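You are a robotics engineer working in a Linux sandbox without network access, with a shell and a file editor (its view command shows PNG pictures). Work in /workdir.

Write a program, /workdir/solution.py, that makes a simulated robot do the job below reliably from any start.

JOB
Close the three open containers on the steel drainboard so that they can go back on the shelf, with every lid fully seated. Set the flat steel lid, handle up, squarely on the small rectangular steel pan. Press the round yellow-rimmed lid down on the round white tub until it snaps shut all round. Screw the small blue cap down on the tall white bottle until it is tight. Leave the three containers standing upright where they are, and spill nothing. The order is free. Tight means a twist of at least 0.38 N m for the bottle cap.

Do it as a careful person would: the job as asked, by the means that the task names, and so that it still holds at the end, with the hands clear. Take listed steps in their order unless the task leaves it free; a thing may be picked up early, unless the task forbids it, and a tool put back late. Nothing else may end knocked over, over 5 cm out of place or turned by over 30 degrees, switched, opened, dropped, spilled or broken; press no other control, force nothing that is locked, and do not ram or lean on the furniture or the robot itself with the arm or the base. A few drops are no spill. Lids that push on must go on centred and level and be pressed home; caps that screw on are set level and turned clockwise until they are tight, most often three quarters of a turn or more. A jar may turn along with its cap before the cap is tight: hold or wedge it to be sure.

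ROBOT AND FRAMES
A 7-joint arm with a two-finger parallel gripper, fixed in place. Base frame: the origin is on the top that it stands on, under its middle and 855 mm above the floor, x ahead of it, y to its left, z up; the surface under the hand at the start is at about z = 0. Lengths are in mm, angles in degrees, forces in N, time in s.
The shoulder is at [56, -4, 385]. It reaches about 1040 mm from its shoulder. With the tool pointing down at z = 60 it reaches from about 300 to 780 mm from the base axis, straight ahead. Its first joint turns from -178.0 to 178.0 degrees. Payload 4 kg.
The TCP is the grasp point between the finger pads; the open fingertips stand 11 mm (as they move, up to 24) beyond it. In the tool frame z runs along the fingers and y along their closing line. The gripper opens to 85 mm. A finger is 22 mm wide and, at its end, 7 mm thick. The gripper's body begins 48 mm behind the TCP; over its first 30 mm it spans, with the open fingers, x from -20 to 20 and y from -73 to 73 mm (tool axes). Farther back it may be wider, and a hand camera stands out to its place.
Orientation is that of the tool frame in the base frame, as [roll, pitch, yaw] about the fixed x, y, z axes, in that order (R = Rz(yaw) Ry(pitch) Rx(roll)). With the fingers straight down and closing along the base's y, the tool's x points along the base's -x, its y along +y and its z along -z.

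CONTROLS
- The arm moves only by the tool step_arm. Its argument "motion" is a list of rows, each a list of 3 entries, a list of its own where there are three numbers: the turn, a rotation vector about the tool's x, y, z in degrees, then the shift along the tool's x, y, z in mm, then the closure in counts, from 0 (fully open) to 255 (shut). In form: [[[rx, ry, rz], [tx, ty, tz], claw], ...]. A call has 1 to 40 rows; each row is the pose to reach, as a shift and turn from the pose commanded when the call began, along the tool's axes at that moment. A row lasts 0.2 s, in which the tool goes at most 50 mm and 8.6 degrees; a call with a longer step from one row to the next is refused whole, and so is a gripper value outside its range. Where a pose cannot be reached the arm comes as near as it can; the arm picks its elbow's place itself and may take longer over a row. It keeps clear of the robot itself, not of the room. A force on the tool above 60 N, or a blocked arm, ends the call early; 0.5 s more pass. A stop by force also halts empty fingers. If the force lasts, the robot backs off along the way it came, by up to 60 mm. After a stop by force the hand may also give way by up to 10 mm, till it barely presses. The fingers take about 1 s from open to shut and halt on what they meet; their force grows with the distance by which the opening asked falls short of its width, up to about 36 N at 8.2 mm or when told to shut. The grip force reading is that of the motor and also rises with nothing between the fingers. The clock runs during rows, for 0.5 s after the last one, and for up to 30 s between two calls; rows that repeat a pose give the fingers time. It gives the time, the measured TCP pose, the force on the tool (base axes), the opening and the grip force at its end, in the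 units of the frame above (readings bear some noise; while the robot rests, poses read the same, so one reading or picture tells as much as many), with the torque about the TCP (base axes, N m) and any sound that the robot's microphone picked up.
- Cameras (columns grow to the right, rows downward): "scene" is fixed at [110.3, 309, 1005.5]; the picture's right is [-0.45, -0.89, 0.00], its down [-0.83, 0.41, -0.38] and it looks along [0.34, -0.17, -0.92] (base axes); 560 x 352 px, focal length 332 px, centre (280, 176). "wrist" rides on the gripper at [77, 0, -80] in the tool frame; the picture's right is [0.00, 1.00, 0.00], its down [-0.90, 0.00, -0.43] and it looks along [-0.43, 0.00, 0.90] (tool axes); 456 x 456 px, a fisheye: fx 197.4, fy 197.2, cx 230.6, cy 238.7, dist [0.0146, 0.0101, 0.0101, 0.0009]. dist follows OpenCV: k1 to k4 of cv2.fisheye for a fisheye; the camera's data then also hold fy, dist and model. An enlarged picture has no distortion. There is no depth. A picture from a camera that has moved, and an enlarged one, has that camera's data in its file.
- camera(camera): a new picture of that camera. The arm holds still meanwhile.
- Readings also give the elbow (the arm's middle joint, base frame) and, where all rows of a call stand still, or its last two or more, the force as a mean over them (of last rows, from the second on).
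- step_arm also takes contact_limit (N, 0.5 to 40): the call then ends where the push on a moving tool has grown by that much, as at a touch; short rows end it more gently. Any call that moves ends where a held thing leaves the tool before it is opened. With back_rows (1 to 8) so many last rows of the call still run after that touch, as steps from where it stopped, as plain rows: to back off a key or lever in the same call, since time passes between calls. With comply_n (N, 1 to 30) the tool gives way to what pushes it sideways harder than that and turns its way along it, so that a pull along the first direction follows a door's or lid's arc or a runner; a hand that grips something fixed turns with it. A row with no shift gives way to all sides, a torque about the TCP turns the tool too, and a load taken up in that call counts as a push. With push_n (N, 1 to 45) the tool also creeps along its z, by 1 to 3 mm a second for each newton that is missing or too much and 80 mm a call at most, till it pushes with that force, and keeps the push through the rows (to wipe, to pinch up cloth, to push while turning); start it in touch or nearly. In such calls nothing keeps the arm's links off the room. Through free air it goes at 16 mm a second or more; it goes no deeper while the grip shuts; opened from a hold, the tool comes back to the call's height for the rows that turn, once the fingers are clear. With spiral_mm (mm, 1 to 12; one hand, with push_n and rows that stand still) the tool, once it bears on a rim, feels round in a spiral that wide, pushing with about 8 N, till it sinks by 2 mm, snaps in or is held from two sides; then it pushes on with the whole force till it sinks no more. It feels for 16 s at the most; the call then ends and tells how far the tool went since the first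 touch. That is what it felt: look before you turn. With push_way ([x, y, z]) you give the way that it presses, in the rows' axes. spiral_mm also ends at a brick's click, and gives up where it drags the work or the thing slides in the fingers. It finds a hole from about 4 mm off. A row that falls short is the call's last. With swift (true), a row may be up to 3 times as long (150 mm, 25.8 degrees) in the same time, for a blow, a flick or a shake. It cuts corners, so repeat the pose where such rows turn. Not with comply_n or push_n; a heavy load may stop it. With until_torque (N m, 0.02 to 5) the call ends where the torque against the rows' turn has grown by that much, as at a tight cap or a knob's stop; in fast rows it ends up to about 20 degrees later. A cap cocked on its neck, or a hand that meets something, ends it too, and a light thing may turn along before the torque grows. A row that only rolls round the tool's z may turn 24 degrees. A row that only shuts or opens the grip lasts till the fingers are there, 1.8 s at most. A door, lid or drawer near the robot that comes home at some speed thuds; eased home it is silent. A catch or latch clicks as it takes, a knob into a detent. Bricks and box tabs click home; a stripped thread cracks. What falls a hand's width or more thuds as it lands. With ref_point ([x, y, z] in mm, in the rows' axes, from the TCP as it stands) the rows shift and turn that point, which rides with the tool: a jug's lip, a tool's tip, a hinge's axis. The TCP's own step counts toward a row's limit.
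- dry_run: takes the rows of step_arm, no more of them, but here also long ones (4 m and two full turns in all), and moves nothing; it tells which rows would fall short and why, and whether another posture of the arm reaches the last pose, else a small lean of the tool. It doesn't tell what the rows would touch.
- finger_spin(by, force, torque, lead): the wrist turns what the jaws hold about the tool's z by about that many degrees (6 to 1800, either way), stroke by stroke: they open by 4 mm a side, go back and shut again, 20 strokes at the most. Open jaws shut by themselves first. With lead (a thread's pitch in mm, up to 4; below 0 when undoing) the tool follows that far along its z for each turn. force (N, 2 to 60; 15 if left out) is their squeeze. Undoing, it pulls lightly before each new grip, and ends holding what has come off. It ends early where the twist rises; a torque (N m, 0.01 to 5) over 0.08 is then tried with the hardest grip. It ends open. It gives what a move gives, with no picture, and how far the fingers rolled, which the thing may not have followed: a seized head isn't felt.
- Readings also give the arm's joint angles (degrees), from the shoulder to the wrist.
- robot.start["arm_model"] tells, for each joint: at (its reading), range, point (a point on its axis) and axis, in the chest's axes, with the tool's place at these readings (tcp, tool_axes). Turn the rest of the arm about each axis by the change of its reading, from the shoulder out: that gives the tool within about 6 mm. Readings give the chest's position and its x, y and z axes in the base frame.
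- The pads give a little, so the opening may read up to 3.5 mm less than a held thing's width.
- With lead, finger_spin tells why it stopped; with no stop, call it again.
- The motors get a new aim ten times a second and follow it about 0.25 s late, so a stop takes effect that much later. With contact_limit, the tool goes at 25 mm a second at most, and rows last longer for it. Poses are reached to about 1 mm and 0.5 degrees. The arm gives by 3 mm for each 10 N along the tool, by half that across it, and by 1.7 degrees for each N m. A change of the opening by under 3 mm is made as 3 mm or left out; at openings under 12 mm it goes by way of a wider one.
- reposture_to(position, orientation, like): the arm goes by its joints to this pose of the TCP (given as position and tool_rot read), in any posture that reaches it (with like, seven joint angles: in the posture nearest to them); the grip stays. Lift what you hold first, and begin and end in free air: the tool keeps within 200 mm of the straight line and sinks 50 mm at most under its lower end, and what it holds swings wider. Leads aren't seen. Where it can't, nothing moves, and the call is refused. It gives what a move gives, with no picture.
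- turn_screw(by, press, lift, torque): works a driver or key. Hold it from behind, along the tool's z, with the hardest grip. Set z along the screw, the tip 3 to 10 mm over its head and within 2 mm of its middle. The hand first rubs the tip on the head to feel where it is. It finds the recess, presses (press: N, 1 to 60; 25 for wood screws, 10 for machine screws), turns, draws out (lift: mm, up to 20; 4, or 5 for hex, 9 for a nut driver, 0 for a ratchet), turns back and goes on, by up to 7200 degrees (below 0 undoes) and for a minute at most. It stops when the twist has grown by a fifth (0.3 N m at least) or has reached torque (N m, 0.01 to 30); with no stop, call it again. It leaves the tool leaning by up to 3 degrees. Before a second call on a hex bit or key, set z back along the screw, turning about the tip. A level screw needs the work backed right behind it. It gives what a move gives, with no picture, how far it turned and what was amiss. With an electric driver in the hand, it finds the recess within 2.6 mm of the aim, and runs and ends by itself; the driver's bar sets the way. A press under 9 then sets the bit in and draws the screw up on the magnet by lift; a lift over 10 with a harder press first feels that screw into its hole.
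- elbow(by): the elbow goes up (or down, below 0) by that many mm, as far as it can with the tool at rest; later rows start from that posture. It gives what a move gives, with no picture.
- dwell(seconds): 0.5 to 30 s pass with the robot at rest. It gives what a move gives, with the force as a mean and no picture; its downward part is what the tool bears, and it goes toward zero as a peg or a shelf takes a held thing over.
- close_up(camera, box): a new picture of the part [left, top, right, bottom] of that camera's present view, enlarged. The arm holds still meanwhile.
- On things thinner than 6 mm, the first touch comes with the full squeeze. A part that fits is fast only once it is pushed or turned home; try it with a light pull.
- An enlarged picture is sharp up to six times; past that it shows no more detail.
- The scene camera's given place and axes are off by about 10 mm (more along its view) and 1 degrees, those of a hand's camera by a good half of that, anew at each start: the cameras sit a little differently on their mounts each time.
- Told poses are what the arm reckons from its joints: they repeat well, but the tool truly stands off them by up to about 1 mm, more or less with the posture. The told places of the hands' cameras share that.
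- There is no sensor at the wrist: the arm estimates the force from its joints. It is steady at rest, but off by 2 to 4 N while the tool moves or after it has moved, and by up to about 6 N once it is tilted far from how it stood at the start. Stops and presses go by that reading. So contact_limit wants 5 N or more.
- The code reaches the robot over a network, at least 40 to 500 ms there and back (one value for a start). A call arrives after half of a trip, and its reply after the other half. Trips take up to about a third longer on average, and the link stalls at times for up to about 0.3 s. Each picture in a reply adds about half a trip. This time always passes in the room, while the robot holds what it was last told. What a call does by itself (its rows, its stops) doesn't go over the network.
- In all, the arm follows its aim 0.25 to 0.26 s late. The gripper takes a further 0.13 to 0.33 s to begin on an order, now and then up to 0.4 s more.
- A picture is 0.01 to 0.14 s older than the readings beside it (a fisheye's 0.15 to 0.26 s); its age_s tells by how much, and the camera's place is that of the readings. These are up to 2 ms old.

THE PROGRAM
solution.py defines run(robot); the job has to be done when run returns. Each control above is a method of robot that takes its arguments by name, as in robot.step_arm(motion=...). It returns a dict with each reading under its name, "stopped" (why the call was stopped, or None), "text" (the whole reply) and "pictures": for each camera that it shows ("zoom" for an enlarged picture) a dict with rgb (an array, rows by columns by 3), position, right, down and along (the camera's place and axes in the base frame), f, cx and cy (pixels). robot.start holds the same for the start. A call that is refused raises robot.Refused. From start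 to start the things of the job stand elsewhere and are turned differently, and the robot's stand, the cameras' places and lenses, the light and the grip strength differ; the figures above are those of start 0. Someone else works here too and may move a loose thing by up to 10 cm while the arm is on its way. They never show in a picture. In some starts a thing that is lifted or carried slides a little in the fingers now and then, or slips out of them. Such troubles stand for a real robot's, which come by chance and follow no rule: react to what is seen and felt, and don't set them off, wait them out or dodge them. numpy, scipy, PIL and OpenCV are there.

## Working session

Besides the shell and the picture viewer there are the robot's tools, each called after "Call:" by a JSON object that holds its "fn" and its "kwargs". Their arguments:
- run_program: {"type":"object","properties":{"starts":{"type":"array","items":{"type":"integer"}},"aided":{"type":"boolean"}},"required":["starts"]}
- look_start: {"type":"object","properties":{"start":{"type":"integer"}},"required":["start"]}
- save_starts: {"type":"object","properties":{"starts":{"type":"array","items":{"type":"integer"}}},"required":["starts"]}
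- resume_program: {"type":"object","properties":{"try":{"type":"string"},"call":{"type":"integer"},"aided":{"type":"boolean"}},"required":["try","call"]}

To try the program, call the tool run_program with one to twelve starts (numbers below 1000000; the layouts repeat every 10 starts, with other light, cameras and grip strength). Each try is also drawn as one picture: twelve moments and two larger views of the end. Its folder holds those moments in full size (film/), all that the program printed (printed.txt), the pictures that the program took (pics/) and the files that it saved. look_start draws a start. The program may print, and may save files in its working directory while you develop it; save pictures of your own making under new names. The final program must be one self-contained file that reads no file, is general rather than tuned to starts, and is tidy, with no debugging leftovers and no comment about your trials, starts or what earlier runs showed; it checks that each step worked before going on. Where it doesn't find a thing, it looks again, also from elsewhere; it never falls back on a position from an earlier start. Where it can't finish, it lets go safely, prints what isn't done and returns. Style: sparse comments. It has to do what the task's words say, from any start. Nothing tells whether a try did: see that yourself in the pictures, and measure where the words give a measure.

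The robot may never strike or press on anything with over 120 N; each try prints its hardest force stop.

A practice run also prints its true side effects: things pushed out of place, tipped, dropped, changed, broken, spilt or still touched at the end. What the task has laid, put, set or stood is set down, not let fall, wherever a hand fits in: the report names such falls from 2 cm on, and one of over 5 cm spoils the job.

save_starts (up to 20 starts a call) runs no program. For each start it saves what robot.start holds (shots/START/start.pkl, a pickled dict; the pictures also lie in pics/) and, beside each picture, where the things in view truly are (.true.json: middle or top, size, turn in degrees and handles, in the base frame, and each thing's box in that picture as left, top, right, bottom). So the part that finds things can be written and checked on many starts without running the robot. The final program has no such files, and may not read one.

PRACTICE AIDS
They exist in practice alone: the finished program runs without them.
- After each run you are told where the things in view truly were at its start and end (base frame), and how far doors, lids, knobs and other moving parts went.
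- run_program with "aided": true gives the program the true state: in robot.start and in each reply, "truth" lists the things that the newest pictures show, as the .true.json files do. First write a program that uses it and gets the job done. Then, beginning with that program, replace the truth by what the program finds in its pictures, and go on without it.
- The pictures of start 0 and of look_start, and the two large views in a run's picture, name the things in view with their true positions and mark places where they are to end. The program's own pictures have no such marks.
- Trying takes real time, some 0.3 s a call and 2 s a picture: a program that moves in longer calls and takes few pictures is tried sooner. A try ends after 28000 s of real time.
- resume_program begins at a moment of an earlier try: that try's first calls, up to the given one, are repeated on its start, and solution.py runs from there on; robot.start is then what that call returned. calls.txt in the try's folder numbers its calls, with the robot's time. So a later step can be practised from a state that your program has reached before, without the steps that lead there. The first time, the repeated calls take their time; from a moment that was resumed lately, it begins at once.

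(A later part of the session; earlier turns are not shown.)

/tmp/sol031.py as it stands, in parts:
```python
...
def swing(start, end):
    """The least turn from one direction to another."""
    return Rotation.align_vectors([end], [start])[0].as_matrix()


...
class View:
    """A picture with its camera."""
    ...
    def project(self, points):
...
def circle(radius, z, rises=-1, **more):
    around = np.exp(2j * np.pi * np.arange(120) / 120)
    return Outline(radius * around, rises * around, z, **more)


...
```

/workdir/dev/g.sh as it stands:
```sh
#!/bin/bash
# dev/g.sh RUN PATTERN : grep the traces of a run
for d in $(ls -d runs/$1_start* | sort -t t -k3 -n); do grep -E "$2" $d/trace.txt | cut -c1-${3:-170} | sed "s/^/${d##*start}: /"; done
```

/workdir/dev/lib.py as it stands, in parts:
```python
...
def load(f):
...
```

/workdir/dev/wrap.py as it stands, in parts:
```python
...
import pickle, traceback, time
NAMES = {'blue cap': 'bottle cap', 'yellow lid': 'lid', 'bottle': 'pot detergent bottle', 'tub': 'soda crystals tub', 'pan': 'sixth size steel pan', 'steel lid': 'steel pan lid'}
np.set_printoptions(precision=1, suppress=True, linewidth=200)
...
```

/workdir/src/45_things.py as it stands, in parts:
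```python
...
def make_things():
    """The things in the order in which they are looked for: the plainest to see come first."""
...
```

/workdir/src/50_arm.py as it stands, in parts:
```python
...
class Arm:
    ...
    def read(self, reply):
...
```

```bash
cd /workdir && cut -c1-190 runs/035_start22/trace.txt | sed -n 1,200p | grep -v "sight yellow" | head -120
```

```text
[0] t0 survey
  search {'yellow lid': (4, None), 'blue cap': (3, None), 'tub': (4, None), 'pan': (16, None), 'steel lid': (15, None), 'bottle': (4, None)} [ 636.6 -142.7    0. ]
[34] t70 calibrate
  search {'yellow lid': (2, None), 'blue cap': (2, None), 'tub': (3, None), 'pan': (3, None), 'steel lid': (5, None), 'bottle': (3, None)} [ 651.6 -143.6    0.5]
  [65] t135 sight tub r30 ok sc 0.54 sh 0.95 err [-0.5  0.2 -0. ] z 54.0 tilt 0 cam 237
[65] t135 slide_lid_over_edge
drag 150 [398.1  52.2  33.4] [1.  1.9 7.1]
dragged [409.2 -97.   33.5] [0.9 5.4 8.5]
drag 65 [409.2 -52.8  33.5] [0.3 2.  5.5]
dragged [ 411.4 -115.9   33.4] [0.4 6.3 8. ]
drag 13 [ 412.2 -104.4   33.2] [0.9 2.6 8.3]
dragged [ 412.2 -116.3   33.5] [1.1 5.1 7.8]
[117] t234 pinch_lid
[133] t272 lay_lid
  [140] t282 sight tub r12 ok sc 0.51 sh 1.00 err [-0.1  1.1 -0. ] z 54.0 tilt 0 cam 230
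  [141] in hand yellow lid: shift [-0.   0.9  0.5] tilt 10 true 11 err [-0.5 -1.1  0.7] w 9.6
  [143] in hand yellow lid: shift [ 0.3  0.8 -0.1] tilt 11 true 12 err [-0.4 -1.1  0. ] w 9.6
laid [0.  0.  0.6] [-0.4  1.5 -0.8] None
hooked [-2.2 -7.1  0.6] [ 1.   4.6 -1.8] 9.2
  == laid [  0.   0. 107.] tilt 0 tub moved [-1.  -0.3  0. ]
[150] t304 press_lid
  bottle strayed?
  [164] t329 sight bottle r30 ok sc 0.58 sh 0.97 err [-0.5  0.3 -0. ] z 119.0 tilt 0 cam 298
slope [0.2 0.5 0. ]
  [191] step_arm ['heard: snap'] None [445.0, 179.7, 134.7] 0.0
tub True [110.3 110.5 110.5 110.1 109.9 110.1 110.1]
  [231] t481 sight pan r30 ok sc 0.47 sh 0.95 err [-0.8  0.2 -0.4] z 33.0 tilt 0 cam 245
[231] t481 take_plate
  [239] t497 sight steel lid r30 ok sc 0.45 sh 0.91 err [ 0.3  0.3 -0.6] z 18.0 tilt 0 cam 164
  [246] t509 sight steel lid r12 ok sc 0.29 sh 0.74 err [ 0.2  0.5 -0.3] z 18.0 tilt 0 cam 68
  [261] t543 sight pan r30 ok sc 0.32 sh 0.60 err [-0.3 -0.1 -0.7] z 33.0 tilt 0 cam 184
  roll 0 true 1
[263] t547 set_plate
Trouble: the arm did not reach its aim
  [268] reposture_to [] the held thing left the tool; the commanded pose is now the measured one [504.2, 425.4, 223.0] 0.0
[271] t564 survey
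  search {'yellow lid': (1, 'tub'), 'blue cap': (2, None), 'tub': (0, None), 'pan': (49, None), 'steel lid': (497, None), 'bottle': (6, None)} [ 651.6 -143.6    0.5]
  [316] t646 sight pan r30 FAIL sc 0.27 sh 0.46 err [-44.4  18.7  -3.4] z 33.0 tilt 0 cam 245
  [317] t646 sight pan r115 ok sc 0.29 sh 0.48 err [-0.7  0.1 -0.3] z 33.0 tilt 0 cam 245
  [322] t653 sight pan r30 FAIL sc 0.23 sh 0.50 err [ 0.3 -0.4 -0.5] z 33.0 tilt 0 cam 244
  [323] t653 sight pan r115 ok sc 0.22 sh 0.49 err [-0.2 -0.4  0.1] z 33.0 tilt 0 cam 244
  [326] t658 sight pan r30 FAIL sc 0.24 sh 0.49 err [-0.  -0.4 -0.4] z 33.0 tilt 0 cam 245
  [327] t658 sight pan r115 ok sc 0.22 sh 0.49 err [-0.5 -0.3 -0. ] z 33.0 tilt 0 cam 245
  [331] t663 sight pan r30 FAIL sc 0.23 sh 0.50 err [ 0.1 -0.4 -0.4] z 33.0 tilt 0 cam 245
  [332] t663 sight pan r115 ok sc 0.23 sh 0.49 err [-0.4 -0.3 -0. ] z 33.0 tilt 0 cam 245
  [335] t668 sight pan r30 FAIL sc 0.24 sh 0.49 err [ 0.1 -0.2 -0.4] z 33.0 tilt 0 cam 245
  [336] t668 sight pan r115 ok sc 0.23 sh 0.49 err [-0.3 -0.  -0.1] z 33.0 tilt 0 cam 245
  [341] t674 sight pan r30 FAIL sc 0.23 sh 0.49 err [ 0.2 -0.2 -0.5] z 33.0 tilt 0 cam 245
  [342] t674 sight pan r115 ok sc 0.22 sh 0.49 err [-0.3 -0.3  0.1] z 33.0 tilt 0 cam 245
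Trouble: the pan is not where it was seen
[343] t678 survey
  search {'yellow lid': (1, 'tub'), 'blue cap': (2, None), 'tub': (0, None), 'pan': (50, None), 'steel lid': (497, None), 'bottle': (6, None)} [ 651.6 -143.6    0.5]
  [392] t771 sight pan r30 FAIL sc 0.27 sh 0.45 err [-44.2  18.9  -3.4] z 33.0 tilt 0 cam 245
  [393] t771 sight pan r115 ok sc 0.27 sh 0.46 err [-0.7  0.6 -0.2] z 33.0 tilt 0 cam 245
  [398] t778 sight pan r30 FAIL sc 0.23 sh 0.49 err [-0.2 -0.5 -0.5] z 33.0 tilt 0 cam 245
  [399] t778 sight pan r115 ok sc 0.22 sh 0.47 err [-0.6 -0.1 -0.1] z 33.0 tilt 0 cam 245
  [402] t782 sight pan r30 FAIL sc 0.23 sh 0.49 err [-0.3 -0.3 -0.5] z 33.0 tilt 0 cam 245
  [403] t782 sight pan r115 ok sc 0.22 sh 0.48 err [-0.6 -0.3 -0.1] z 33.0 tilt 0 cam 245
  [408] t789 sight pan r30 FAIL sc 0.23 sh 0.49 err [-0.1 -0.5 -0.5] z 33.0 tilt 0 cam 244
  [409] t789 sight pan r115 ok sc 0.22 sh 0.47 err [-0.5 -0.3 -0.1] z 33.0 tilt 0 cam 244
  [414] t796 sight pan r30 FAIL sc 0.23 sh 0.48 err [ 0.2 -0.5 -0.4] z 33.0 tilt 0 cam 244
  [415] t796 sight pan r115 ok sc 0.22 sh 0.47 err [-0.2 -0.3  0. ] z 33.0 tilt 0 cam 244
  [420] t802 sight pan r30 FAIL sc 0.23 sh 0.48 err [ 0.3 -0.5 -0.4] z 33.0 tilt 0 cam 245
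  [421] t802 sight pan r115 ok sc 0.22 sh 0.47 err [-0.1 -0.5  0. ] z 33.0 tilt 0 cam 245
Trouble: the pan is not where it was seen
[422] t806 survey
  search {'yellow lid': (1, 'tub'), 'blue cap': (2, None), 'tub': (0, None), 'pan': (50, None), 'steel lid': (497, None), 'bottle': (6, None)} [ 651.6 -143.6    0.5]
  [468] t889 sight pan r30 FAIL sc 0.27 sh 0.42 err [-45.   18.8  -3.5] z 33.0 tilt 0 cam 245
  [469] t889 sight pan r115 ok sc 0.27 sh 0.47 err [-1.3 -0.1 -0.2] z 33.0 tilt 0 cam 245
  [474] t896 sight pan r30 FAIL sc 0.23 sh 0.50 err [-0.4 -0.4 -0.6] z 33.0 tilt 0 cam 245
  [475] t896 sight pan r115 ok sc 0.22 sh 0.47 err [-0.6 -0.2 -0.1] z 33.0 tilt 0 cam 245
  [480] t902 sight pan r30 FAIL sc 0.23 sh 0.49 err [-0.3 -0.3 -0.5] z 33.0 tilt 0 cam 245
  [481] t902 sight pan r115 ok sc 0.23 sh 0.47 err [-0.4  0.  -0.2] z 33.0 tilt 0 cam 245
  [486] t909 sight pan r30 FAIL sc 0.23 sh 0.50 err [-0.1 -0.5 -0.4] z 33.0 tilt 0 cam 246
  [487] t909 sight pan r115 FAIL sc 0.21 sh 0.45 err [-0.5 -0.3 -0. ] z 33.0 tilt 0 cam 246
  [494] t922 sight pan r30 FAIL sc 0.24 sh 0.49 err [-0.1 -0.1 -0.5] z 33.0 tilt 0 cam 245
  [495] t922 sight pan r115 ok sc 0.22 sh 0.49 err [-0.9  0.1 -0.2] z 33.0 tilt 0 cam 245
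  [498] t927 sight pan r30 FAIL sc 0.24 sh 0.49 err [-0.1 -0.2 -0.6] z 33.0 tilt 0 cam 245
  [499] t927 sight pan r115 ok sc 0.22 sh 0.48 err [-0.9  0.  -0.4] z 33.0 tilt 0 cam 245
Trouble: the pan is not where it was seen
[500] t930 survey
  search {'yellow lid': (1, 'tub'), 'blue cap': (2, None), 'tub': (0, None), 'pan': (50, None), 'steel lid': (497, None), 'bottle': (6, None)} [ 651.6 -143.6    0.5]
  [548] t1018 sight pan r30 FAIL sc 0.27 sh 0.44 err [-44.5  18.7  -3.4] z 33.0 tilt 0 cam 245
  [549] t1018 sight pan r115 ok sc 0.27 sh 0.46 err [-1.  -0.2 -0.2] z 33.0 tilt 0 cam 245
  [552] t1023 sight pan r30 FAIL sc 0.23 sh 0.49 err [-0.  -0.3 -0.4] z 33.0 tilt 0 cam 245
  [553] t1023 sight pan r115 ok sc 0.22 sh 0.47 err [-0.2 -0.1 -0.1] z 33.0 tilt 0 cam 245
  [557] t1028 sight pan r30 FAIL sc 0.23 sh 0.48 err [ 0.1 -0.4 -0.5] z 33.0 tilt 0 cam 245
  [558] t1028 sight pan r115 ok sc 0.22 sh 0.46 err [-0.3 -0.2  0. ] z 33.0 tilt 0 cam 245
  [563] t1035 sight pan r30 FAIL sc 0.23 sh 0.49 err [-0.  -0.3 -0.4] z 33.0 tilt 0 cam 245
  [564] t1035 sight pan r115 ok sc 0.22 sh 0.46 err [-0.5 -0.2 -0. ] z 33.0 tilt 0 cam 245
  [569] t1042 sight pan r30 FAIL sc 0.23 sh 0.48 err [ 0.3 -0.3 -0.4] z 33.0 tilt 0 cam 244
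  [570] t1042 sight pan r115 ok sc 0.22 sh 0.49 err [-0.1 -0.2 -0. ] z 33.0 tilt 0 cam 244
  [575] t1048 sight pan r30 FAIL sc 0.23 sh 0.48 err [ 0.2 -0.6 -0.4] z 33.0 tilt 0 cam 245
  [576] t1048 sight pan r115 ok sc 0.22 sh 0.46 err [-0.2 -0.4 -0.1] z 33.0 tilt 0 cam 245
Trouble: the pan is not where it was seen
[577] t1052 survey
  search {'yellow lid': (1, 'tub'), 'blue cap': (2, None), 'tub': (0, None), 'pan': (50, None), 'steel lid': (497, None), 'bottle': (6, None)} [ 651.6 -143.6    0.5]
  [622] t1140 sight pan r30 FAIL sc 0.26 sh 0.46 err [-44.7  18.4  -3.5] z 33.0 tilt 0 cam 245
  [623] t1140 sight pan r115 ok sc 0.28 sh 0.48 err [-1.3  0.1 -0.4] z 33.0 tilt 0 cam 245
  [626] t1145 sight pan r30 FAIL sc 0.23 sh 0.49 err [-0.1 -0.7 -0.5] z 33.0 tilt 0 cam 245
  [627] t1145 sight pan r115 ok sc 0.22 sh 0.46 err [-0.5 -0.4 -0.1] z 33.0 tilt 0 cam 245
  [631] t1150 sight pan r30 FAIL sc 0.23 sh 0.49 err [-0.2 -0.5 -0.5] z 33.0 tilt 0 cam 245
  [632] t1150 sight pan r115 ok sc 0.22 sh 0.48 err [-0.6  0.  -0.1] z 33.0 tilt 0 cam 245
  [636] t1156 sight pan r30 FAIL sc 0.23 sh 0.49 err [ 0.1 -0.7 -0.5] z 33.0 tilt 0 cam 245
  [637] t1156 sight pan r115 ok sc 0.23 sh 0.48 err [-0.4 -1.9 -0.1] z 33.0 tilt 0 cam 245
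  [640] t1160 sight pan r30 FAIL sc 0.23 sh 0.49 err [-0.1 -0.6 -0.5] z 33.0 tilt 0 cam 246
  [641] t1160 sight pan r115 ok sc 0.22 sh 0.49 err [-0.6 -0.2 -0.1] z 33.0 tilt 0 cam 246
  [646] t1167 sight pan r30 FAIL sc 0.23 sh 0.49 err [-0.1 -0.6 -0.5] z 33.0 tilt 0 cam 245
  [647] t1167 sight pan r115 ok sc 0.22 sh 0.46 err [-0.5 -0.1 -0.1] z 33.0 tilt 0 cam 245
Trouble: the pan is not where it was seen
[648] t1170 survey
  search {'yellow lid': (1, 'tub'), 'blue cap': (2, None), 'tub': (0, None), 'pan': (50, None), 'steel lid': (497, None), 'bottle': (6, None)} [ 651.6 -143.6    0.5]
  [694] t1256 sight bottle r30 ok sc 0.58 sh 0.96 err [-0.  -0.5  0. ] z 119.0 tilt 0 cam 298
[694] t1256 take_cap
  [702] t1273 sight blue cap r30 ok sc 0.61 sh 1.00 err [-0.4 -0.2 -0. ] z 9.0 tilt 0 cam 128
  [709] t1284 sight blue cap r12 ok sc 0.58 sh 0.80 err [-0.  -0.3  0. ] z 9.0 tilt 0 cam 55
[715] t1297 set_cap
  [720] t1306 sight bottle r30 ok sc 0.58 sh 0.98 err [ 0.2 -0.3  0. ] z 119.0 tilt 0 cam 298
  [724] in hand blue cap: shift [-1.  -0.2 -0.9] tilt 1 true 0 err [-0.4 -0.6  0.7] w 44.4
set True [ 0.2 -0.1 -0.2]
```

```bash
cd /workdir && cat dev/x6.py; cat runs/035_start22/printed.txt | head -30
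```

```text
def experiment(w, robot):
    import json
    L = round(w.space.room[2]), 
    (cap_exp if MODE(w) else lid_exp)(w, robot)
def MODE(w): return TR(w.bottle, None)['centre'][0] > 570 or w.space.room[2] < -10
def cap_exp(w, robot):
    arm, cap, bottle = w.arm, w.cap, w.bottle
    lean = w.take_cap()
    def paths():
        views = [path[0] for path in descents(bottle, ())]
        return [[view] + [cap_grip(bottle.pose, bottle.top + above, view[1], lean) for above in (25, 10, -12)] for view in views]
    path = w.scout.approach(bottle, paths, skip=[bottle], opening=60)
    arm.go(*path[1], step=20); print('lean', lean)
    x = heading(bearing(path[0][1][:, 0]))
    for off in (0, 1.5, -1.5, 2.5, -2.5, 3.5, -3.5, 4.5):
        b = TR(bottle)['centre']; place = at(b, path[3][0][2]) + at(path[3][0] - bottle.pose, 0) + off * x
        arm.go(place + 20 * UP, step=15); c0 = TR(cap)['centre']
        hit = arm.touch(place[2] - 6); c, b1 = TR(cap), TR(bottle, None)
        print('off', off, 'true off', ((np.array(c0) - b) @ x).round(1), 'touch', hit, (arm.position[2] - place[2]).round(1), arm.force, 'cap', c['centre'], c['tilt'], 'bottle', np.array(b1['centre']) - b, b1['tilt'])
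        if off != 4.5: arm.go(arm.position + 25 * UP, step=5)
    arm.move(opening=60, hold=2); c, b1 = TR(cap), TR(bottle, None); print('released', c['centre'], c['tilt'], b1['centre'])
    arm.move(arm.position + 35 * UP, step=8)
def lid_exp(w, robot):
    arm, lid, tub = w.arm, w.lid, w.tub
    w.slide_lid_over_edge(); w.pinch_lid()
    true = tub.pose.copy(); s = Scout.sight
    Scout.confirm = lambda *a: None
    tub.pose = tub.pose + ERR[int(abs(tub.pose[0])) % len(ERR)]; print('err', tub.pose - true)
    w.lay_lid()
    level = tub.top + 5 + FINGERTIP; arm.move(opening=0)
    def rel():
        l, t = TR(lid), TR(tub, None); return f"lid {np.array(l['centre']) - at(t['centre'], 0)} tilt {l['tilt']} tub {t['centre'][:2]}"
    for k in range(3):
        path = w.scout.approach(lid, lambda: descents(lid, (level,), ALL_ROUND[::2]), skip=[lid, tub]); print(rel())
        arm.go(*path[1]); h = []
        for a in (0, 90, 180, 270):
            arm.go(at(lid.pose + 42 * heading(a), level + 12)); arm.touch(level - 8); h.append(arm.position[2] - FINGERTIP); arm.move(arm.position + 12 * UP, step=10)
        slope = np.array([h[0] - h[2], h[1] - h[3], 0]); print('heights', np.array(h), 'slope', slope, rel())
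        if np.linalg.norm(slope) < 1.5: break
        way = slope / np.linalg.norm(slope)
        arm.go(at(lid.pose - 15 * way, level + 14)); arm.touch(level - 8); arm.move(hold=2, push_n=8)
        for _ in range(4):
            arm.move(arm.position + 4 * way, step=2, push_n=8); print('  drag', arm.position, arm.force, rel())
        arm.move(arm.position + 30 * UP, step=10)
ERR = np.array([(6, 0, 0), (0, 6, 0), (-6, 0, 0), (0, -6, 0), (5, 5, 0), (-7, 7, 0)])
the arm did not reach its aim | the pan is not where it was seen | the pan is not where it was seen | the pan is not where it was seen | the pan is not where it was seen | the pan is not where it was seen | Not closed: the pan. | calls 789 time 1438.5 cpu 118
```

```bash
cd /workdir && grep -nE "^ *(25[0-9]|26[0-9]|27[0-2])\b" runs/035_start22/calls.txt | cut -c1-330; ls runs/035_start22/pics | sed -n 1,200p | grep -E "^(02[0-9]|03[0-9])" | head -40
```

```text
250:250 516.8 s step_arm
251:251 518.1 s step_arm
252:252 520.4 s step_arm
253:253 525.8 s reposture_to
254:254 528.1 s reposture_to
255:255 530.9 s reposture_to
256:256 533.7 s reposture_to
257:257 536.3 s reposture_to
258:258 538.9 s reposture_to
259:259 541.5 s reposture_to
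260:260 542.7 s step_arm
261:261 543.1 s close_up
262:262 543.8 s close_up
263:263 547.3 s step_arm
264:264 551.2 s step_arm
265:265 552.4 s step_arm
266:266 553.6 s step_arm
267:267 555.1 s step_arm
268:268 558.2 s reposture_to
269:269 560.4 s step_arm
270:270 562.7 s step_arm
271:271 563.9 s step_arm
272:272 565.4 s step_arm
033_wrist.json
033_wrist.png
```

```bash
cd /workdir && dev/g.sh 035 'Trouble|^set |in hand blue|== set_cap' 150 | grep -vE "^(22|29):"
```

```text
0:   [297] in hand blue cap: shift [-1.1  0.5 -0.9] tilt 0 true 0 err [-0.2  0.5  0.2] w 44.5
0: set True [-0.3 -0.3  0.6]
0:   == set_cap: turned 0 cap [590.0, 79.0, 235.0] tilt 0 bottle [590.0, 79.0] yaw -173.0
1:   [285] in hand blue cap: shift [-0.8  0.5 -0.4] tilt 0 true 0 err [ 0.  -0.8 -0.7] w 44.5
1: set True [0.  0.1 1. ]
1:   == set_cap: turned 0 cap [347.0, 81.0, 235.0] tilt 0 bottle [347.0, 81.0] yaw -157.0
3:   [338] in hand blue cap: shift [-2.7 -1.  -0.1] tilt 20 true 0 err [ 0.1 -2.   1.2] w 44.8
3: set True [ 0.1 -0.2 17.9]
3:   [355] in hand blue cap: shift [-0.6 -0.9 -1. ] tilt 16 true 1 err [ 1.8 -1.9 -0.3] w 44.8
3: set True [0.2 0.1 4.7]
3:   [367] in hand blue cap: shift [-2.5 -1.  -0.5] tilt 20 true 2 err [ 0.6 -1.6  0.5] w 44.8
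3: set True [-0.5  0.  17.9]
3:   [379] in hand blue cap: shift [-0.7 -1.  -1.4] tilt 15 true 2 err [ 2.  -2.1 -0.9] w 44.8
3: set True [-0.4 -0.1 10. ]
3: Trouble: the blue cap does not go onto the neck
3:   [457] in hand blue cap: shift [ 1.  -1.  -1.5] tilt 3 true 1 err [ 0.9 -1.2 -1.6] w 44.8
3: set True [ 0.4 -0.1  2.2]
3:   == set_cap: turned 0 cap [558.0, -61.0, 235.0] tilt 0 bottle [558.0, -61.0] yaw -176.0
4: Trouble: the arm was stopped: the held thing left the tool; the commanded pose is now the measured one
4:   [350] in hand blue cap: shift [-0.4  0.5 -4.9] tilt 0 true 0 err [-0.8  0.2  0.1] w 44.5
4: set True [ 0.3 -0.  -0. ]
4:   == set_cap: turned 0 cap [550.0, 44.0, 235.0] tilt 0 bottle [550.0, 44.0] yaw -61.0
5:   [327] in hand blue cap: shift [-0.2  1.  -0.8] tilt 1 true 0 err [-1.3  0.6 -0.9] w 44.9
5: set True [0.  0.1 0.9]
5:   == set_cap: turned 0 cap [569.0, 42.0, 235.0] tilt 0 bottle [569.0, 42.0] yaw 168.0
6: Trouble: the tub is not to be seen under the lid
6:   [427] in hand blue cap: shift [ 2.   1.  -2.9] tilt 5 true 0 err [ 1.1  0.6 -2.6] w 44.9
6: set True [-0.  -0.2 16.1]
6:   [440] in hand blue cap: shift [ 2.1  0.9 -3.2] tilt 4 true 0 err [ 1.   0.2 -3.1] w 44.9
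6: set True [ 0.4 -0.1  4.6]
6:   [453] in hand blue cap: shift [ 2.2  1.  -3.2] tilt 5 true 1 err [ 1.1  0.8 -3.1] w 44.9
6: set True [ 0.1 -0.2  4.4]
6:   [466] in hand blue cap: shift [ 2.4  1.  -3.5] tilt 5 true 1 err [ 1.5  0.6 -3.3] w 44.9
6: set True [ 1.   0.1 17. ]
6: Trouble: the blue cap does not go onto the neck
6: Trouble: the arm was stopped: stopped in row 4: the arm was blocked (arm near the robot's body); the commanded pose is now the measured one
6: Trouble: the arm was stopped: the arm was blocked (arm near the robot's body); the commanded pose is now the measured one
6:   [550] in hand blue cap: shift [ 3.2  1.  -4.3] tilt 7 true 0 err [ 2.3  0.5 -3.9] w 44.9
6: set True [ 0.3  0.3 17.9]
6:   [564] in hand blue cap: shift [ 2.7  1.  -2.6] tilt 6 true 0 err [ 3.7  0.1 -2.4] w 44.9
6: set True [ 0.6 -0.1 13. ]
6:   [576] in hand blue cap: shift [ 2.7  1.  -3.8] tilt 5 true 0 err [ 2.2  0.2 -3.3] w 44.9
6: set True [0.5 0.6 5.2]
6:   [587] in hand blue cap: shift [ 1.4  1.  -1.4] tilt 12 true 0 err [ 3.7  0.8 -1.1] w 44.9
6: set True [-0.2 -0.4 10. ]
6: Trouble: the blue cap does not go onto the neck
6:   [681] in hand blue cap: shift [ 2.1  1.  -3.4] tilt 6 true 0 err [ 1.   0.4 -3.4] w 44.9
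6: set True [-0.4  0.4 16.3]
6:   [694] in hand blue cap: shift [ 1.8  1.  -3.1] tilt 5 true 1 err [ 1.1 -0.1 -2.9] w 44.9
6: set True [ 0.6  0.1 16.3]
6:   [707] in hand blue cap: shift [ 1.9  1.  -3.2] tilt 5 true 1 err [ 1.7  0.2 -2.7] w 44.9
6: set True [0.1 0.4 4.7]
6:   [718] in hand blue cap: shift [ 2.   0.9 -3.3] tilt 5 true 1 err [ 1.3  0.4 -3.3] w 44.9
6: set True [ 0.2 -0.  16.5]
6: Trouble: the blue cap does not go onto the neck
6:   [793] in hand blue cap: shift [ 1.2  1.  -2.2] tilt 3 true 0 err [ 0.9  0.3 -2.4] w 44.9
6: set True [ 0.1 -0.2  2.6]
6:   == set_cap: turned 0 cap [542.0, 169.0, 235.0] tilt 0 bottle [542.0, 169.0] yaw 139.0
11: Trouble: the yellow lid is not where it was seen
11:   [368] in hand blue cap: shift [-0.3  0.1 -1.2] tilt 2 true 1 err [-0.1  0.  -0.7] w 44.8
11: set True [-0.7 -0.8  1. ]
11:   == set_cap: turned 0 cap [344.0, 80.0, 235.0] tilt 0 bottle [344.0, 80.0] yaw -157.0
18: Trouble: the steel lid is no longer in its place
18: Trouble: the arm was stopped: stopped in row 4: the held thing left the tool; the commanded pose is now the measured one
18: Trouble: the arm was stopped: stopped in row 7: the held thing left the tool; the commanded pose is now the measured one
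18:   [521] in hand blue cap: shift [-0.1  1.  -2.2] tilt 1 true 2 err [-0.5  0.7 -0.1] w 44.8
18: set True [ 0.  -0.4  1.4]
18:   == set_cap: turned 0 cap [374.0, -366.0, 235.0] tilt 0 bottle [374.0, -366.0] yaw 30.0
27: Trouble: the tub is not to be seen under the lid
27:   [475] in hand blue cap: shift [-1.1  0.9 -0.2] tilt 1 true 0 err [-2.3  1.8  0.5] w 44.8
27: set True [-0.5 -0.5 -0.2]
27:   == set_cap: turned 0 cap [543.0, 36.0, 235.0] tilt 0 bottle [543.0, 36.0] yaw 52.0
38:   [305] in hand blue cap: shift [-0.2  0.4 -0.4] tilt 1 true 0 err [-0.8 -0.3 -0.3] w 44.9
38: set True [-0.5 -0.5  0. ]
38:   == set_cap: turned 0 cap [373.0, -365.0, 235.0] tilt 0 bottle [373.0, -365.0] yaw 30.0
```

```bash
cd /workdir && cat dev/lib.py | head -40; cat dev/h2.py | head -60
```

```text
import glob, pickle, json, time, sys
from PIL import Image
for _f in sorted(glob.glob('/workdir/src/*.py')):
    exec(compile(open(_f).read(), _f, 'exec'))
def loadpic(f):
    p = json.load(open(f.replace('.png', '.json')))
    for k in ('position','right','down','along','dist'):
        if k in p: p[k] = np.array(p[k], float)
    p['rgb'] = np.array(Image.open(f).convert('RGB')); return p
def shot(s): return pickle.load(open(f'/workdir/shots/{s}/start.pkl', 'rb'))
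def shot_truth(s):
    T = {}
    for c in ('wrist', 'scene'):
        for t in json.load(open(f'/workdir/shots/{s}/pics/000_{c}.true.json'))['things']: T[t['name']] = t
    return T
FR = {l: (-648, 146, 0) for l in range(7)}; FR[1] = (-648, 196, 0); FR[7] = (-598, 146, 0); FR[8] = (-598, 146, -45); FR[9] = (-598, 196, -45)
def true_room(s):
    x, y, a = FR[s % 10]; o = turn('z', a) @ [-x, -y, 0]; return np.array([o[0], o[1], a])
np.set_printoptions(precision=2, suppress=True, linewidth=170)
DATA = sorted([f for f in glob.glob('/workdir/runs/019_*/log.pkl') + glob.glob('/workdir/runs/020_*/log.pkl') if '019_start6/' not in f], key=lambda f: int(f.split('start')[1].split('/')[0]))
def load(f):
    d = pickle.load(open(f, 'rb')); s = int(f.split('start')[1].split('/')[0])
    class R: start = dict(d['start'], pictures=dict(wrist=d['log'][0]['pic']))
    arm = Arm(R, Space([])); eyes = Eyes(R, arm)
    try: eyes.error = pickle.load(open('/workdir/dev/cal.pkl', 'rb'))[s]
    except Exception: pass
    L = {e['tag']: e for e in d['log']}
    def view(tag, masked=True):
        e = L[tag]; arm.joints, arm.width, arm.position, arm.rotation = e['joints'], e['width'], e['position'], e['rotation']
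        return eyes.view(e['pic'], 'scene' if tag.endswith('scene') else 'wrist') if masked else eyes.on_hand(e['pic'])
    return s, L, view, eyes
exec(open('/workdir/dev/lib.py').read())
cal=pickle.load(open('/workdir/dev/cal.pkl','rb')); cap=make_things()[1]
for run,n,lean in (('025_start1',78,25),('025_start8',58,25),('026_start9',60,25),('025_start2',51,0),('025_start3',65,0),('025_start5',49,0),('026_start7',59,0),('027_start12',47,0),('027_start14',63,0),('025_start4',55,0)):
    s=int(run.split('start')[1])
    class R: start=shot(s)
    arm=Arm(R,Space([])); eyes=Eyes(R,arm); eyes.error=cal[s]
    p=loadpic(f'runs/{run}/pics/{n:03d}_wrist.png')
    def cu(point,radius):
        wide=eyes.on_hand(p); z=point-wide.place; d=np.linalg.norm(z); z/=d; x=wide.axes[:,0]-z*(wide.axes[:,0]@z); x/=np.linalg.norm(x); y=np.cross(z,x); f=228*d/radius
        u,v=np.meshgrid(np.arange(456)-227.5,np.arange(456)-227.5)
        rgb,_=wide.sample(wide.place+u[...,None]*x+v[...,None]*y+f*z)
        return View(dict(rgb=rgb,position=wide.place,right=x,down=y,along=z,f=f,cx=228,cy=228))
    eyes.close_up=cu
    pos,tool=cap_grip((0,0),0,downward(0),lean); base,axis=-pos@tool,UP@tool
    t=time.time(); b,a=eyes.in_hand(cap,base,axis,np.array([10,1,8,0,20,0.]))
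    print(run,lean,tool@(b-base),tool@a,round(time.time()-t,2))
```

```bash
cd /workdir && cat > dev/h3.py <<'E'
exec(open('/workdir/dev/lib.py').read())
cap=make_things()[1]; lid=make_things()[0]
name=sys.argv[1]; T={'cap':cap,'lid':lid}[name]
ims=[]
for f in sorted(glob.glob('runs/035_*/log.pkl'),key=lambda f:int(f.split('start')[1].split('/')[0])):
    s=f.split('start')[1].split('/')[0]
    L=[e for e in pickle.load(open(f,'rb')) if e['reach']=='hand' and e['name']==T.name]
    for e in L[:1]:
        v=View(e['pic']); v.place,v.axes=e['place'],e['axes']
        im=e['pic']['rgb'].copy()
        t=e['truth'][{'cap':'bottle cap','lid':'lid'}[name]]
        for z in (0,T.fine[0].z):
            o=T.fine[0]; P=np.array([(p.real,p.imag,z) for p in o.points[::3]])
            P=e['position']+(e['base']+P@swing(UP,e['axis']).T)@e['rotation'].T
            for q in v.project(P): cv2.circle(im,tuple(int(x) for x in q),1,(255,0,0),-1)
        cv2.putText(im,s,(5,25),0,0.8,(0,255,0),2); ims.append(cv2.resize(im,(400,400)))
while len(ims)%4: ims.append(ims[0]*0)
Image.fromarray(np.vstack([np.hstack(ims[i:i+4]) for i in range(0,len(ims),4)])).save('/tmp/h3.png')
E
python dev/h3.py cap
```

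```text
(no output)
```

View /tmp/h3.png

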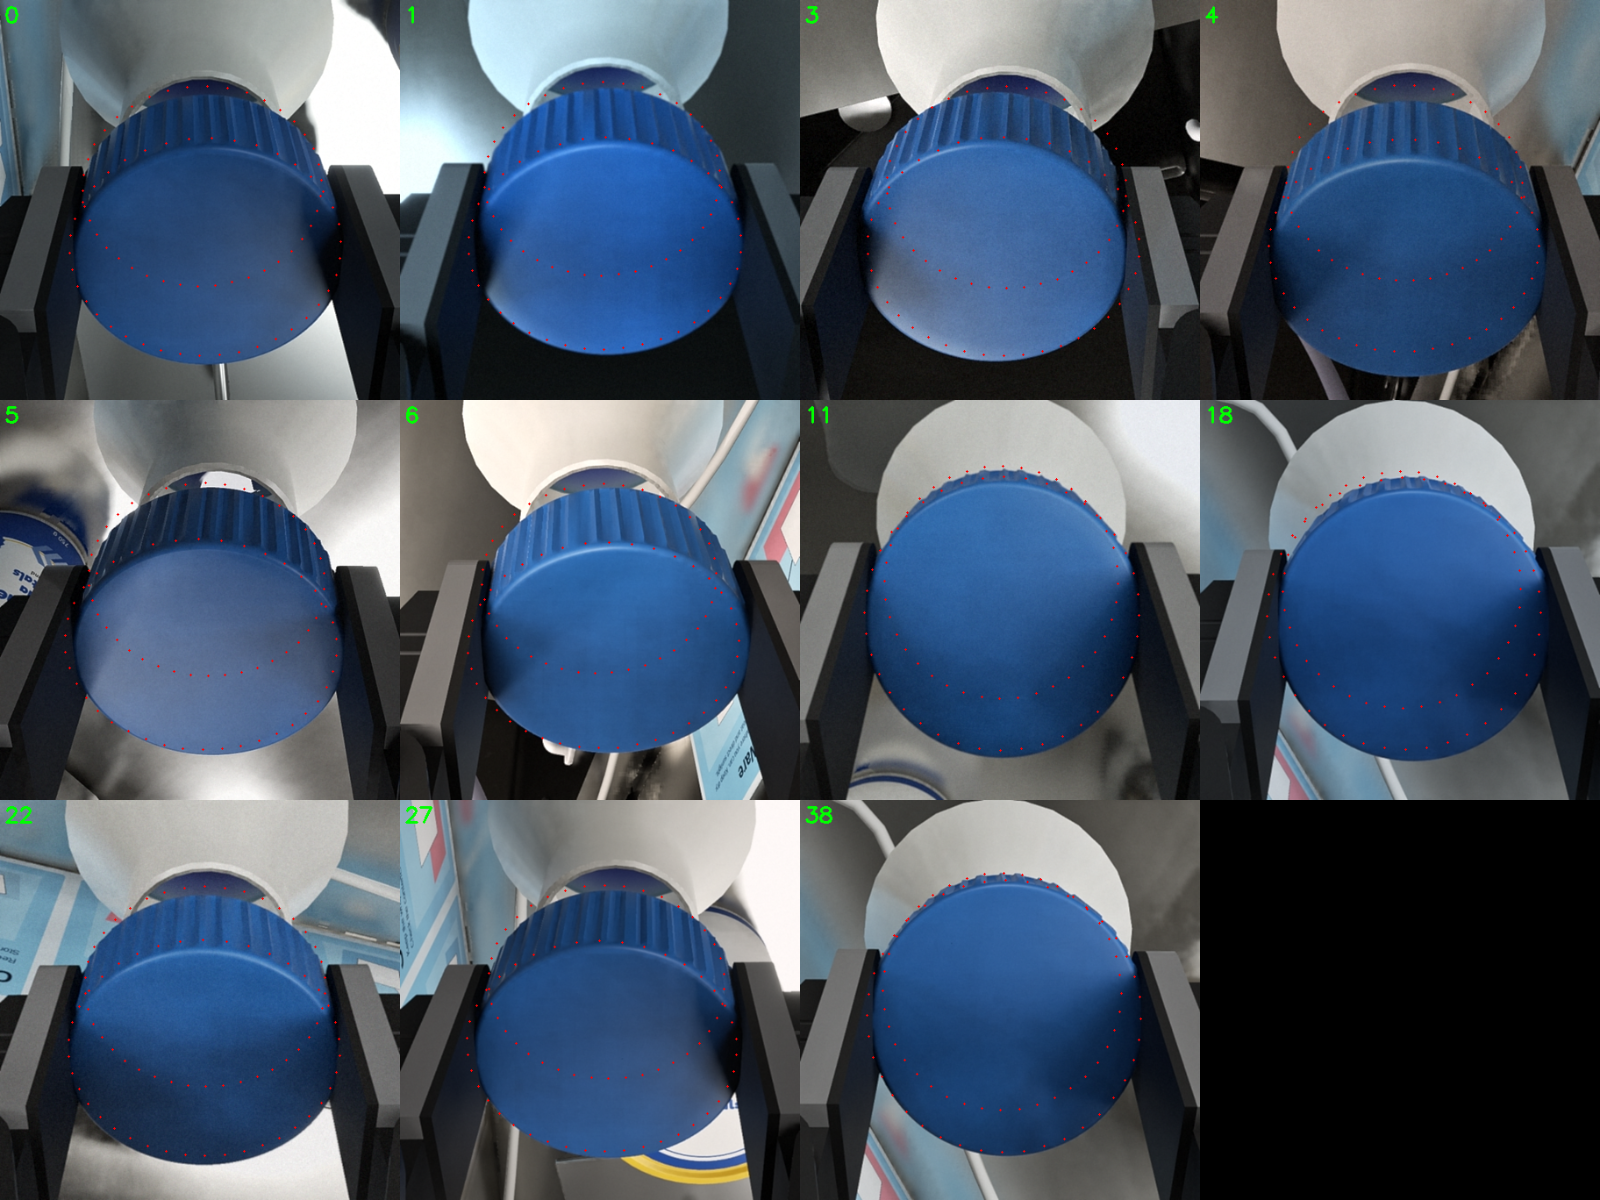

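```bash
cd /workdir && for f in runs/0{22,23,24,25,26,27,28,29,30,31,32,33,34,35}_*/; do t=$f/trace.txt; [ -f $t ] || t=$f/printed.txt; awk -v f=$f '/^\[[0-9]+\] t[0-9]+ /{last=$0} /left the tool/ && /^  \[/{print f, last, "|", $1, $2, $(NF-3), $(NF-2), $(NF-1), $NF}' $t; done | cut -c1-150; echo; grep -nE "blocked|Trouble|^\[" runs/035_start6/trace.txt | cut -c1-220 | sed -n 1,40p
```

```text
runs/022_start0/ [127] t204 slide_lid_over_edge | [156] step_arm [413.1, -115.8, 38.3] 28.4
runs/022_start0/ [757] t1184 take_plate | [770] step_arm [304.5, 370.7, 169.5] 0.0
runs/022_start0/ [813] t1272 take_plate | [826] step_arm [305.9, 366.1, 120.1] 0.0
runs/023_start0/ [79] t130 slide_lid_over_edge | [144] step_arm [398.4, -116.1, 39.2] 30.1
runs/023_start0/ [79] t130 slide_lid_over_edge | [159] step_arm [399.7, -116.8, 42.4] 30.1
runs/023_start1/ [78] t142 slide_lid_over_edge | [123] step_arm [399.3, -165.0, 42.2] 30.4
runs/023_start1/ [78] t142 slide_lid_over_edge | [138] step_arm [399.1, -164.6, 37.8] 26.5
runs/023_start1/ [78] t142 slide_lid_over_edge | [153] step_arm [400.4, -164.5, 37.9] 29.6
runs/023_start1/ [259] t480 take_plate | [277] step_arm [183.5, 313.6, 140.6] 0.0
runs/023_start1/ [321] t581 take_plate | [346] step_arm [182.3, 311.1, 140.1] 0.0
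runs/025_start1/  | [121] step_arm [360.3, 79.1, 268.0] 25.2
runs/025_start2/  | [104] step_arm [580.3, 69.4, 255.6] 36.0
runs/025_start3/  | [121] step_arm [551.0, -61.6, 274.1] 34.4
runs/025_start4/  | [105] step_arm [547.0, 43.9, 247.9] 71.6
runs/025_start5/  | [104] step_arm [570.0, 41.9, 270.8] 30.0
runs/025_start8/  | [108] step_arm [370.9, -366.0, 263.1] 31.2
runs/029_start12/  | [102] step_arm [576.5, 83.0, 276.7] 32.9
runs/029_start12/  | [126] step_arm [582.3, 93.0, 263.8] 33.7
runs/029_start2/  | [94] step_arm [578.9, 83.0, 275.8] 32.9
runs/029_start2/  | [119] step_arm [581.6, 91.6, 263.3] 29.5
runs/029_start4/  | [92] step_arm [548.5, 57.4, 276.3] 33.1
runs/029_start4/  | [116] step_arm [553.7, 65.5, 265.4] 33.1
runs/029_start9/  | [105] step_arm [302.8, -383.8, 278.4] 33.2
runs/029_start9/  | [129] step_arm [316.1, -384.7, 262.9] 33.2
runs/030_start3/  | [46] step_arm [429.4, -109.9, 32.7] 29.7
runs/030_start4/  | [47] step_arm [400.9, -118.8, 36.4] 27.6
runs/030_start4/  | [62] step_arm [399.7, -124.4, 40.0] 30.8
runs/030_start5/  | [51] step_arm [406.4, -127.4, 43.1] 29.5
runs/030_start6/  | [32] step_arm [406.0, -77.2, 38.1] 27.1
runs/030_start6/  | [64] step_arm [409.3, -123.2, 42.3] 30.0
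runs/031_start0/ [896] t1467 tighten_cap | [925] step_arm [591.7, 118.0, 254.8] 35.6
runs/031_start3/ [804] t1481 tighten_cap | [825] step_arm [571.9, -25.8, 258.8] 35.6
runs/031_start4/ [373] t632 tighten_cap | [399] step_arm [554.1, 69.2, 255.3] 38.0
runs/031_start5/ [450] t880 take_plate | [469] step_arm [204.6, 370.8, 119.3] 0.0
runs/031_start7/ [333] t572 tighten_cap | [358] step_arm [545.5, 66.5, 256.4] 36.4
runs/031_start8/ [235] t421 take_plate | [252] step_arm [390.8, 231.5, 132.4] 0.0
runs/031_start8/ [293] t515 take_plate | [307] step_arm [388.9, 230.0, 131.9] 0.0
runs/035_start11/ [398] t709 tighten_cap | [424] step_arm [343.8, 59.9, 255.2] 34.8
runs/035_start18/ [305] t547 take_plate | [325] step_arm [347.1, 266.3, 98.4] 0.0
runs/035_start18/ [370] t649 take_plate | [390] step_arm [347.5, 268.3, 140.8] 0.0
runs/035_start18/ [553] t937 tighten_cap | [584] step_arm [390.3, -354.7, 255.2] 32.6
runs/035_start22/ [263] t547 set_plate | [268] reposture_to [504.2, 425.4, 223.0] 0.0
runs/035_start22/ [758] t1379 tighten_cap | [786] step_arm [577.2, 88.7, 254.7] 33.6
runs/035_start27/ [511] t922 tighten_cap | [540] step_arm [540.2, 62.9, 253.3] 31.2
runs/035_start38/ [336] t648 tighten_cap | [363] step_arm [384.1, -346.0, 254.5] 35.2
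runs/035_start4/ [220] t398 take_plate | [238] reposture_to [221.8, 402.7, 191.3] 0.0
runs/035_start5/ [360] t714 tighten_cap | [391] step_arm [564.2, 68.1, 270.8] 35.2
runs/035_start6/ [829] t1484 tighten_cap | [859] step_arm [534.6, 188.9, 255.5] 34.1

1:[0] t0 survey
3:[31] t56 calibrate
6:[64] t120 slide_lid_over_edge
23:[122] t226 pinch_lid
25:[141] t266 lay_lid
32:Trouble: the tub is not to be seen under the lid
33:[190] t358 survey
36:[232] t432 slide_lid_over_edge
38:[242] t449 pinch_lid
40:[259] t486 lay_lid
47:[278] t518 press_lid
53:[349] t668 take_plate
58:[376] t714 set_plate
62:[392] t742 take_cap
65:[417] t794 set_cap
78:Trouble: the blue cap does not go onto the neck
79:[481] t898 survey
80:  [484] step_arm [] stopped in row 4: the arm was blocked (arm near the robot's body); the commanded pose is now the measured one [302.5, 339.7, 384.6] 64.3
81:Trouble: the arm was stopped: stopped in row 4: the arm was blocked (arm near the robot's body); the commanded pose is now the measured one
82:[484] t903 survey
83:  [485] reposture_to [] the arm was blocked (arm near the robot's body); the commanded pose is now the measured one [303.1, 357.1, 393.5] 64.3
84:Trouble: the arm was stopped: the arm was blocked (arm near the robot's body); the commanded pose is now the measured one
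85:[485] t904 survey
88:[525] t969 take_cap
91:[542] t1003 set_cap
104:Trouble: the blue cap does not go onto the neck
105:[602] t1104 survey
108:[650] t1182 take_cap
111:[673] t1226 set_cap
125:Trouble: the blue cap does not go onto the neck
126:[734] t1321 survey
129:[766] t1367 take_cap
132:[784] t1404 set_cap
137:[800] t1428 run_cap_down
143:[829] t1484 tighten_cap
```

```bash
cd /workdir && dev/g.sh 035 'in hand yellow|== laid|^laid|^hooked' 120; grep -B12 -A3 "not to be seen under" runs/035_start6/trace.txt runs/035_start27/trace.txt | cut -d- -f3- | cut -c1-150
```

```text
0:   [146] in hand yellow lid: shift [-1.   0.3  0.8] tilt 9 true 10 err [-0.4  1.7  1.5] w 9.5
0:   [150] in hand yellow lid: shift [-0.8  0.2  1. ] tilt 11 true 12 err [-0.1  1.3  0.8] w 9.5
0: laid [-0.9  0.1  0.6] [-0.4  3.6  5.6] None
0: hooked [-2.2 -7.7  0.3] [1.3 4.1 1.6] 9.2
0:   == laid [ -0.3   1.  107. ] tilt 0 tub moved [-2.2  0.4  0. ]
1:   [137] in hand yellow lid: shift [-2.1  2.   0.1] tilt 11 true 10 err [-2.6  2.7  1.2] w 9.1
1:   [139] in hand yellow lid: shift [-2.6  2.   0.7] tilt 11 true 11 err [-3.4  2.9  1.5] w 9.6
1: laid [ 0.5 -0.2 -0.1] [-1.8  0.9 -1.6] None
1: hooked [-4.6 -7.5  0.2] [-2.   3.2 -0.6] 9.1
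1:   == laid [  0.   0. 107.] tilt 0 tub moved [-4.  -1.1  0. ]
3:   [152] in hand yellow lid: shift [-0.7 -2.   2.1] tilt 8 true 10 err [-0.2 -4.4  1.4] w 9.2
3:   [155] in hand yellow lid: shift [0.1 0.  0. ] tilt 13 true 13 err [ 0.2 -2.4  0.1] w 9.2
3: laid [ 0.3 -0.4  0.9] [-0.1 -0.8  3.4] None
3: hooked [-3.7  7.3  0.8] [ 1.3 -2.   3.9] 9.2
3:   == laid [  3.1  -0.7 110. ] tilt 4 tub moved [0. 0. 0.]
4:   [130] in hand yellow lid: shift [2.5 1.4 1.9] tilt 11 true 12 err [-2.6 -0.4  1.4] w 9.6
4:   [132] in hand yellow lid: shift [3.  1.4 0.7] tilt 11 true 12 err [-1.7 -0.8  0.4] w 9.6
4: laid [0.2 0.1 0.2] [ 2.6 -2.3  0.5] None
4: hooked [-2.2 -7.8  0.3] [ 1.   0.3 -0.4] 9.6
4:   == laid [  1.    0.3 110. ] tilt 3 tub moved [-3.9 -1.   0. ]
5:   [163] in hand yellow lid: shift [-2.  -0.1  4.2] tilt 9 true 12 err [-0.2 -2.9  1.6] w 9.6
5:   [165] in hand yellow lid: shift [-2.2 -0.2  3.4] tilt 11 true 14 err [ 0.3 -3.   0.7] w 9.6
5: laid [-0.6 -0.7  0.3] [ 2.3 -4.3  0.4] None
5: hooked [-8.7  2.6 -0.1] [ 6.7 -4.7 -2.1] 9.6
5:   == laid [  0.   0. 107.] tilt 0 tub moved [-1.9 -0.5  0. ]
6:   [267] in hand yellow lid: shift [0.9 2.3 0.3] tilt 8 true 10 err [0.5 2.  0.3] w 9.1
6:   [271] in hand yellow lid: shift [0.2 2.2 0.3] tilt 11 true 13 err [ 0.3  2.7 -0.2] w 9.1
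6: laid [-0.1 -0.5  0.9] [ 1.7 -2.8  3.8] None
6: hooked [-0.2 -8.4 -0.2] [1.3 0.7 2.6] 9.6
6:   == laid [  1.  -0. 110.] tilt 3 tub moved [-2.  0.  0.]
11:   [196] in hand yellow lid: shift [-1.7  0.9 -0. ] tilt 9 true 9 err [-1.5  0.4 -0.3] w 9.2
11:   [198] in hand yellow lid: shift [-2.3  1.6  0.5] tilt 12 true 11 err [-1.3  1.1  0.4] w 9.2
11: laid [ 0.2 -0.2  0.1] [-0.2 -1.3  1.1] None
11: hooked [-4.1 -7.8  0.5] [ 0.7  2.  -0.4] 9.2
11:   == laid [  0.   0. 107.] tilt 0 tub moved [-2.6 -1.5  0. ]
18:   [181] in hand yellow lid: shift [-4.8  3.2  3. ] tilt 11 true 12 err [-0.3  1.8 -0.7] w 9.6
18:   [185] in hand yellow lid: shift [-5.1  3.2  3.7] tilt 11 true 11 err [ 0.1  0.7 -0.3] w 9.6
18: laid [0.2 0.7 0.1] [4.3 1.5 0.6] None
18: hooked [-0.1  8.2 -0.1] [ 3.2 -1.9  0.2] 9.6
18:   == laid [  3.  -0. 110.] tilt 4 tub moved [-6.  0.  0.]
22:   [141] in hand yellow lid: shift [-0.   0.9  0.5] tilt 10 true 11 err [-0.5 -1.1  0.7] w 9.6
22:   [143] in hand yellow lid: shift [ 0.3  0.8 -0.1] tilt 11 true 12 err [-0.4 -1.1  0. ] w 9.6
22: laid [0.  0.  0.6] [-0.4  1.5 -0.8] None
22: hooked [-2.2 -7.1  0.6] [ 1.   4.6 -1.8] 9.2
22:   == laid [  0.   0. 107.] tilt 0 tub moved [-1.  -0.3  0. ]
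27:   [276] in hand yellow lid: shift [-3.4 -1.4  1.8] tilt 11 true 10 err [-4.  -1.5  1.6] w 9.6
27:   [278] in hand yellow lid: shift [-3.1 -1.3  1.5] tilt 11 true 10 err [-4.  -1.3  0.8] w 9.6
27: laid [-0.4  0.6  0.2] [-1.7 -0.8 -0.9] None
27: hooked [-7.9  4.2 -0.1] [ 1.3 -2.1 -3.5] 9.6
27:   == laid [  3.6  -0.2 110. ] tilt 5 tub moved [-6.   2.3  0. ]
29:   [152] in hand yellow lid: shift [8.9 3.1 2. ] tilt 11 true 11 err [-0.8  0.4  0.5] w 9.5
29:   [154] in hand yellow lid: shift [9.1 3.1 2.1] tilt 11 true 12 err [-1.   1.3  0.5] w 9.5
29: laid [-0.2 -0.1 -0.4] [ 1.3  2.4 -1.7] None
29: hooked [0.1 7.5 0.1] [ 0.9 -0.1 -3.2] 9.5
29:   == laid [-14.   1. 135.] tilt 67 tub moved [-52.   2.   0.]
38:   [153] in hand yellow lid: shift [-0.7  1.8  0.1] tilt 11 true 11 err [-1.4  0.9 -0.4] w 9.6
38:   [155] in hand yellow lid: shift [-0.9  1.7  0.5] tilt 11 true 11 err [-1.5  0.6  0.8] w 9.6
38: laid [0.3 0.1 0.5] [-0.7 -6.1  2. ] None
38: hooked [-2.2  7.9  1. ] [ 0.6 -9.7  0.9] 9.6
38:   == laid [  0.   0. 107.] tilt 0 tub moved [-2.2 -0.5  0. ]
102.9   33.2] [-2.1 -1.3  7.1]
114.2   33.2] [-0.6  2.4  7.7]
0.5  0. ] z 5.0 tilt 0 cam 150

8.6  0. ] z 5.0 tilt 0 cam 170

4.7 -0. ] z 54.0 tilt 0 cam 230
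0.4 -0. ] z 54.0 tilt 0 cam 297
4.9 -0. ] z 54.0 tilt 0 cam 230
0.3 -0. ] z 54.0 tilt 0 cam 297
5.3 -0. ] z 54.0 tilt 0 cam 230
0.6 -0. ] z 54.0 tilt 0 cam 297
runs/035_start6/trace.txt:Trouble: the tub is not to be seen under the lid

136.7    2. ]
0.5 -0. ] z 54.0 tilt 0 cam 238


1.7  1.1 -0. ] z 119.0 tilt 0 cam 298
2.   1.5  0. ] z 5.0 tilt 0 cam 149

3.9 -0. ] z 5.0 tilt 0 cam 170

6.7 -4.6 -0. ] z 54.0 tilt 0 cam 230
1.9  0.6 -0. ] z 54.0 tilt 0 cam 297
8.  -2.7 -0. ] z 54.0 tilt 0 cam 230
1.7  0.6 -0. ] z 54.0 tilt 0 cam 298
6.  -4.4 -0. ] z 54.0 tilt 0 cam 230
1.9  0.7 -0. ] z 54.0 tilt 0 cam 297
runs/035_start27/trace.txt:Trouble: the tub is not to be seen under the lid

140.8    1. ]
1.8  0.6 -0. ] z 54.0 tilt 0 cam 237
```

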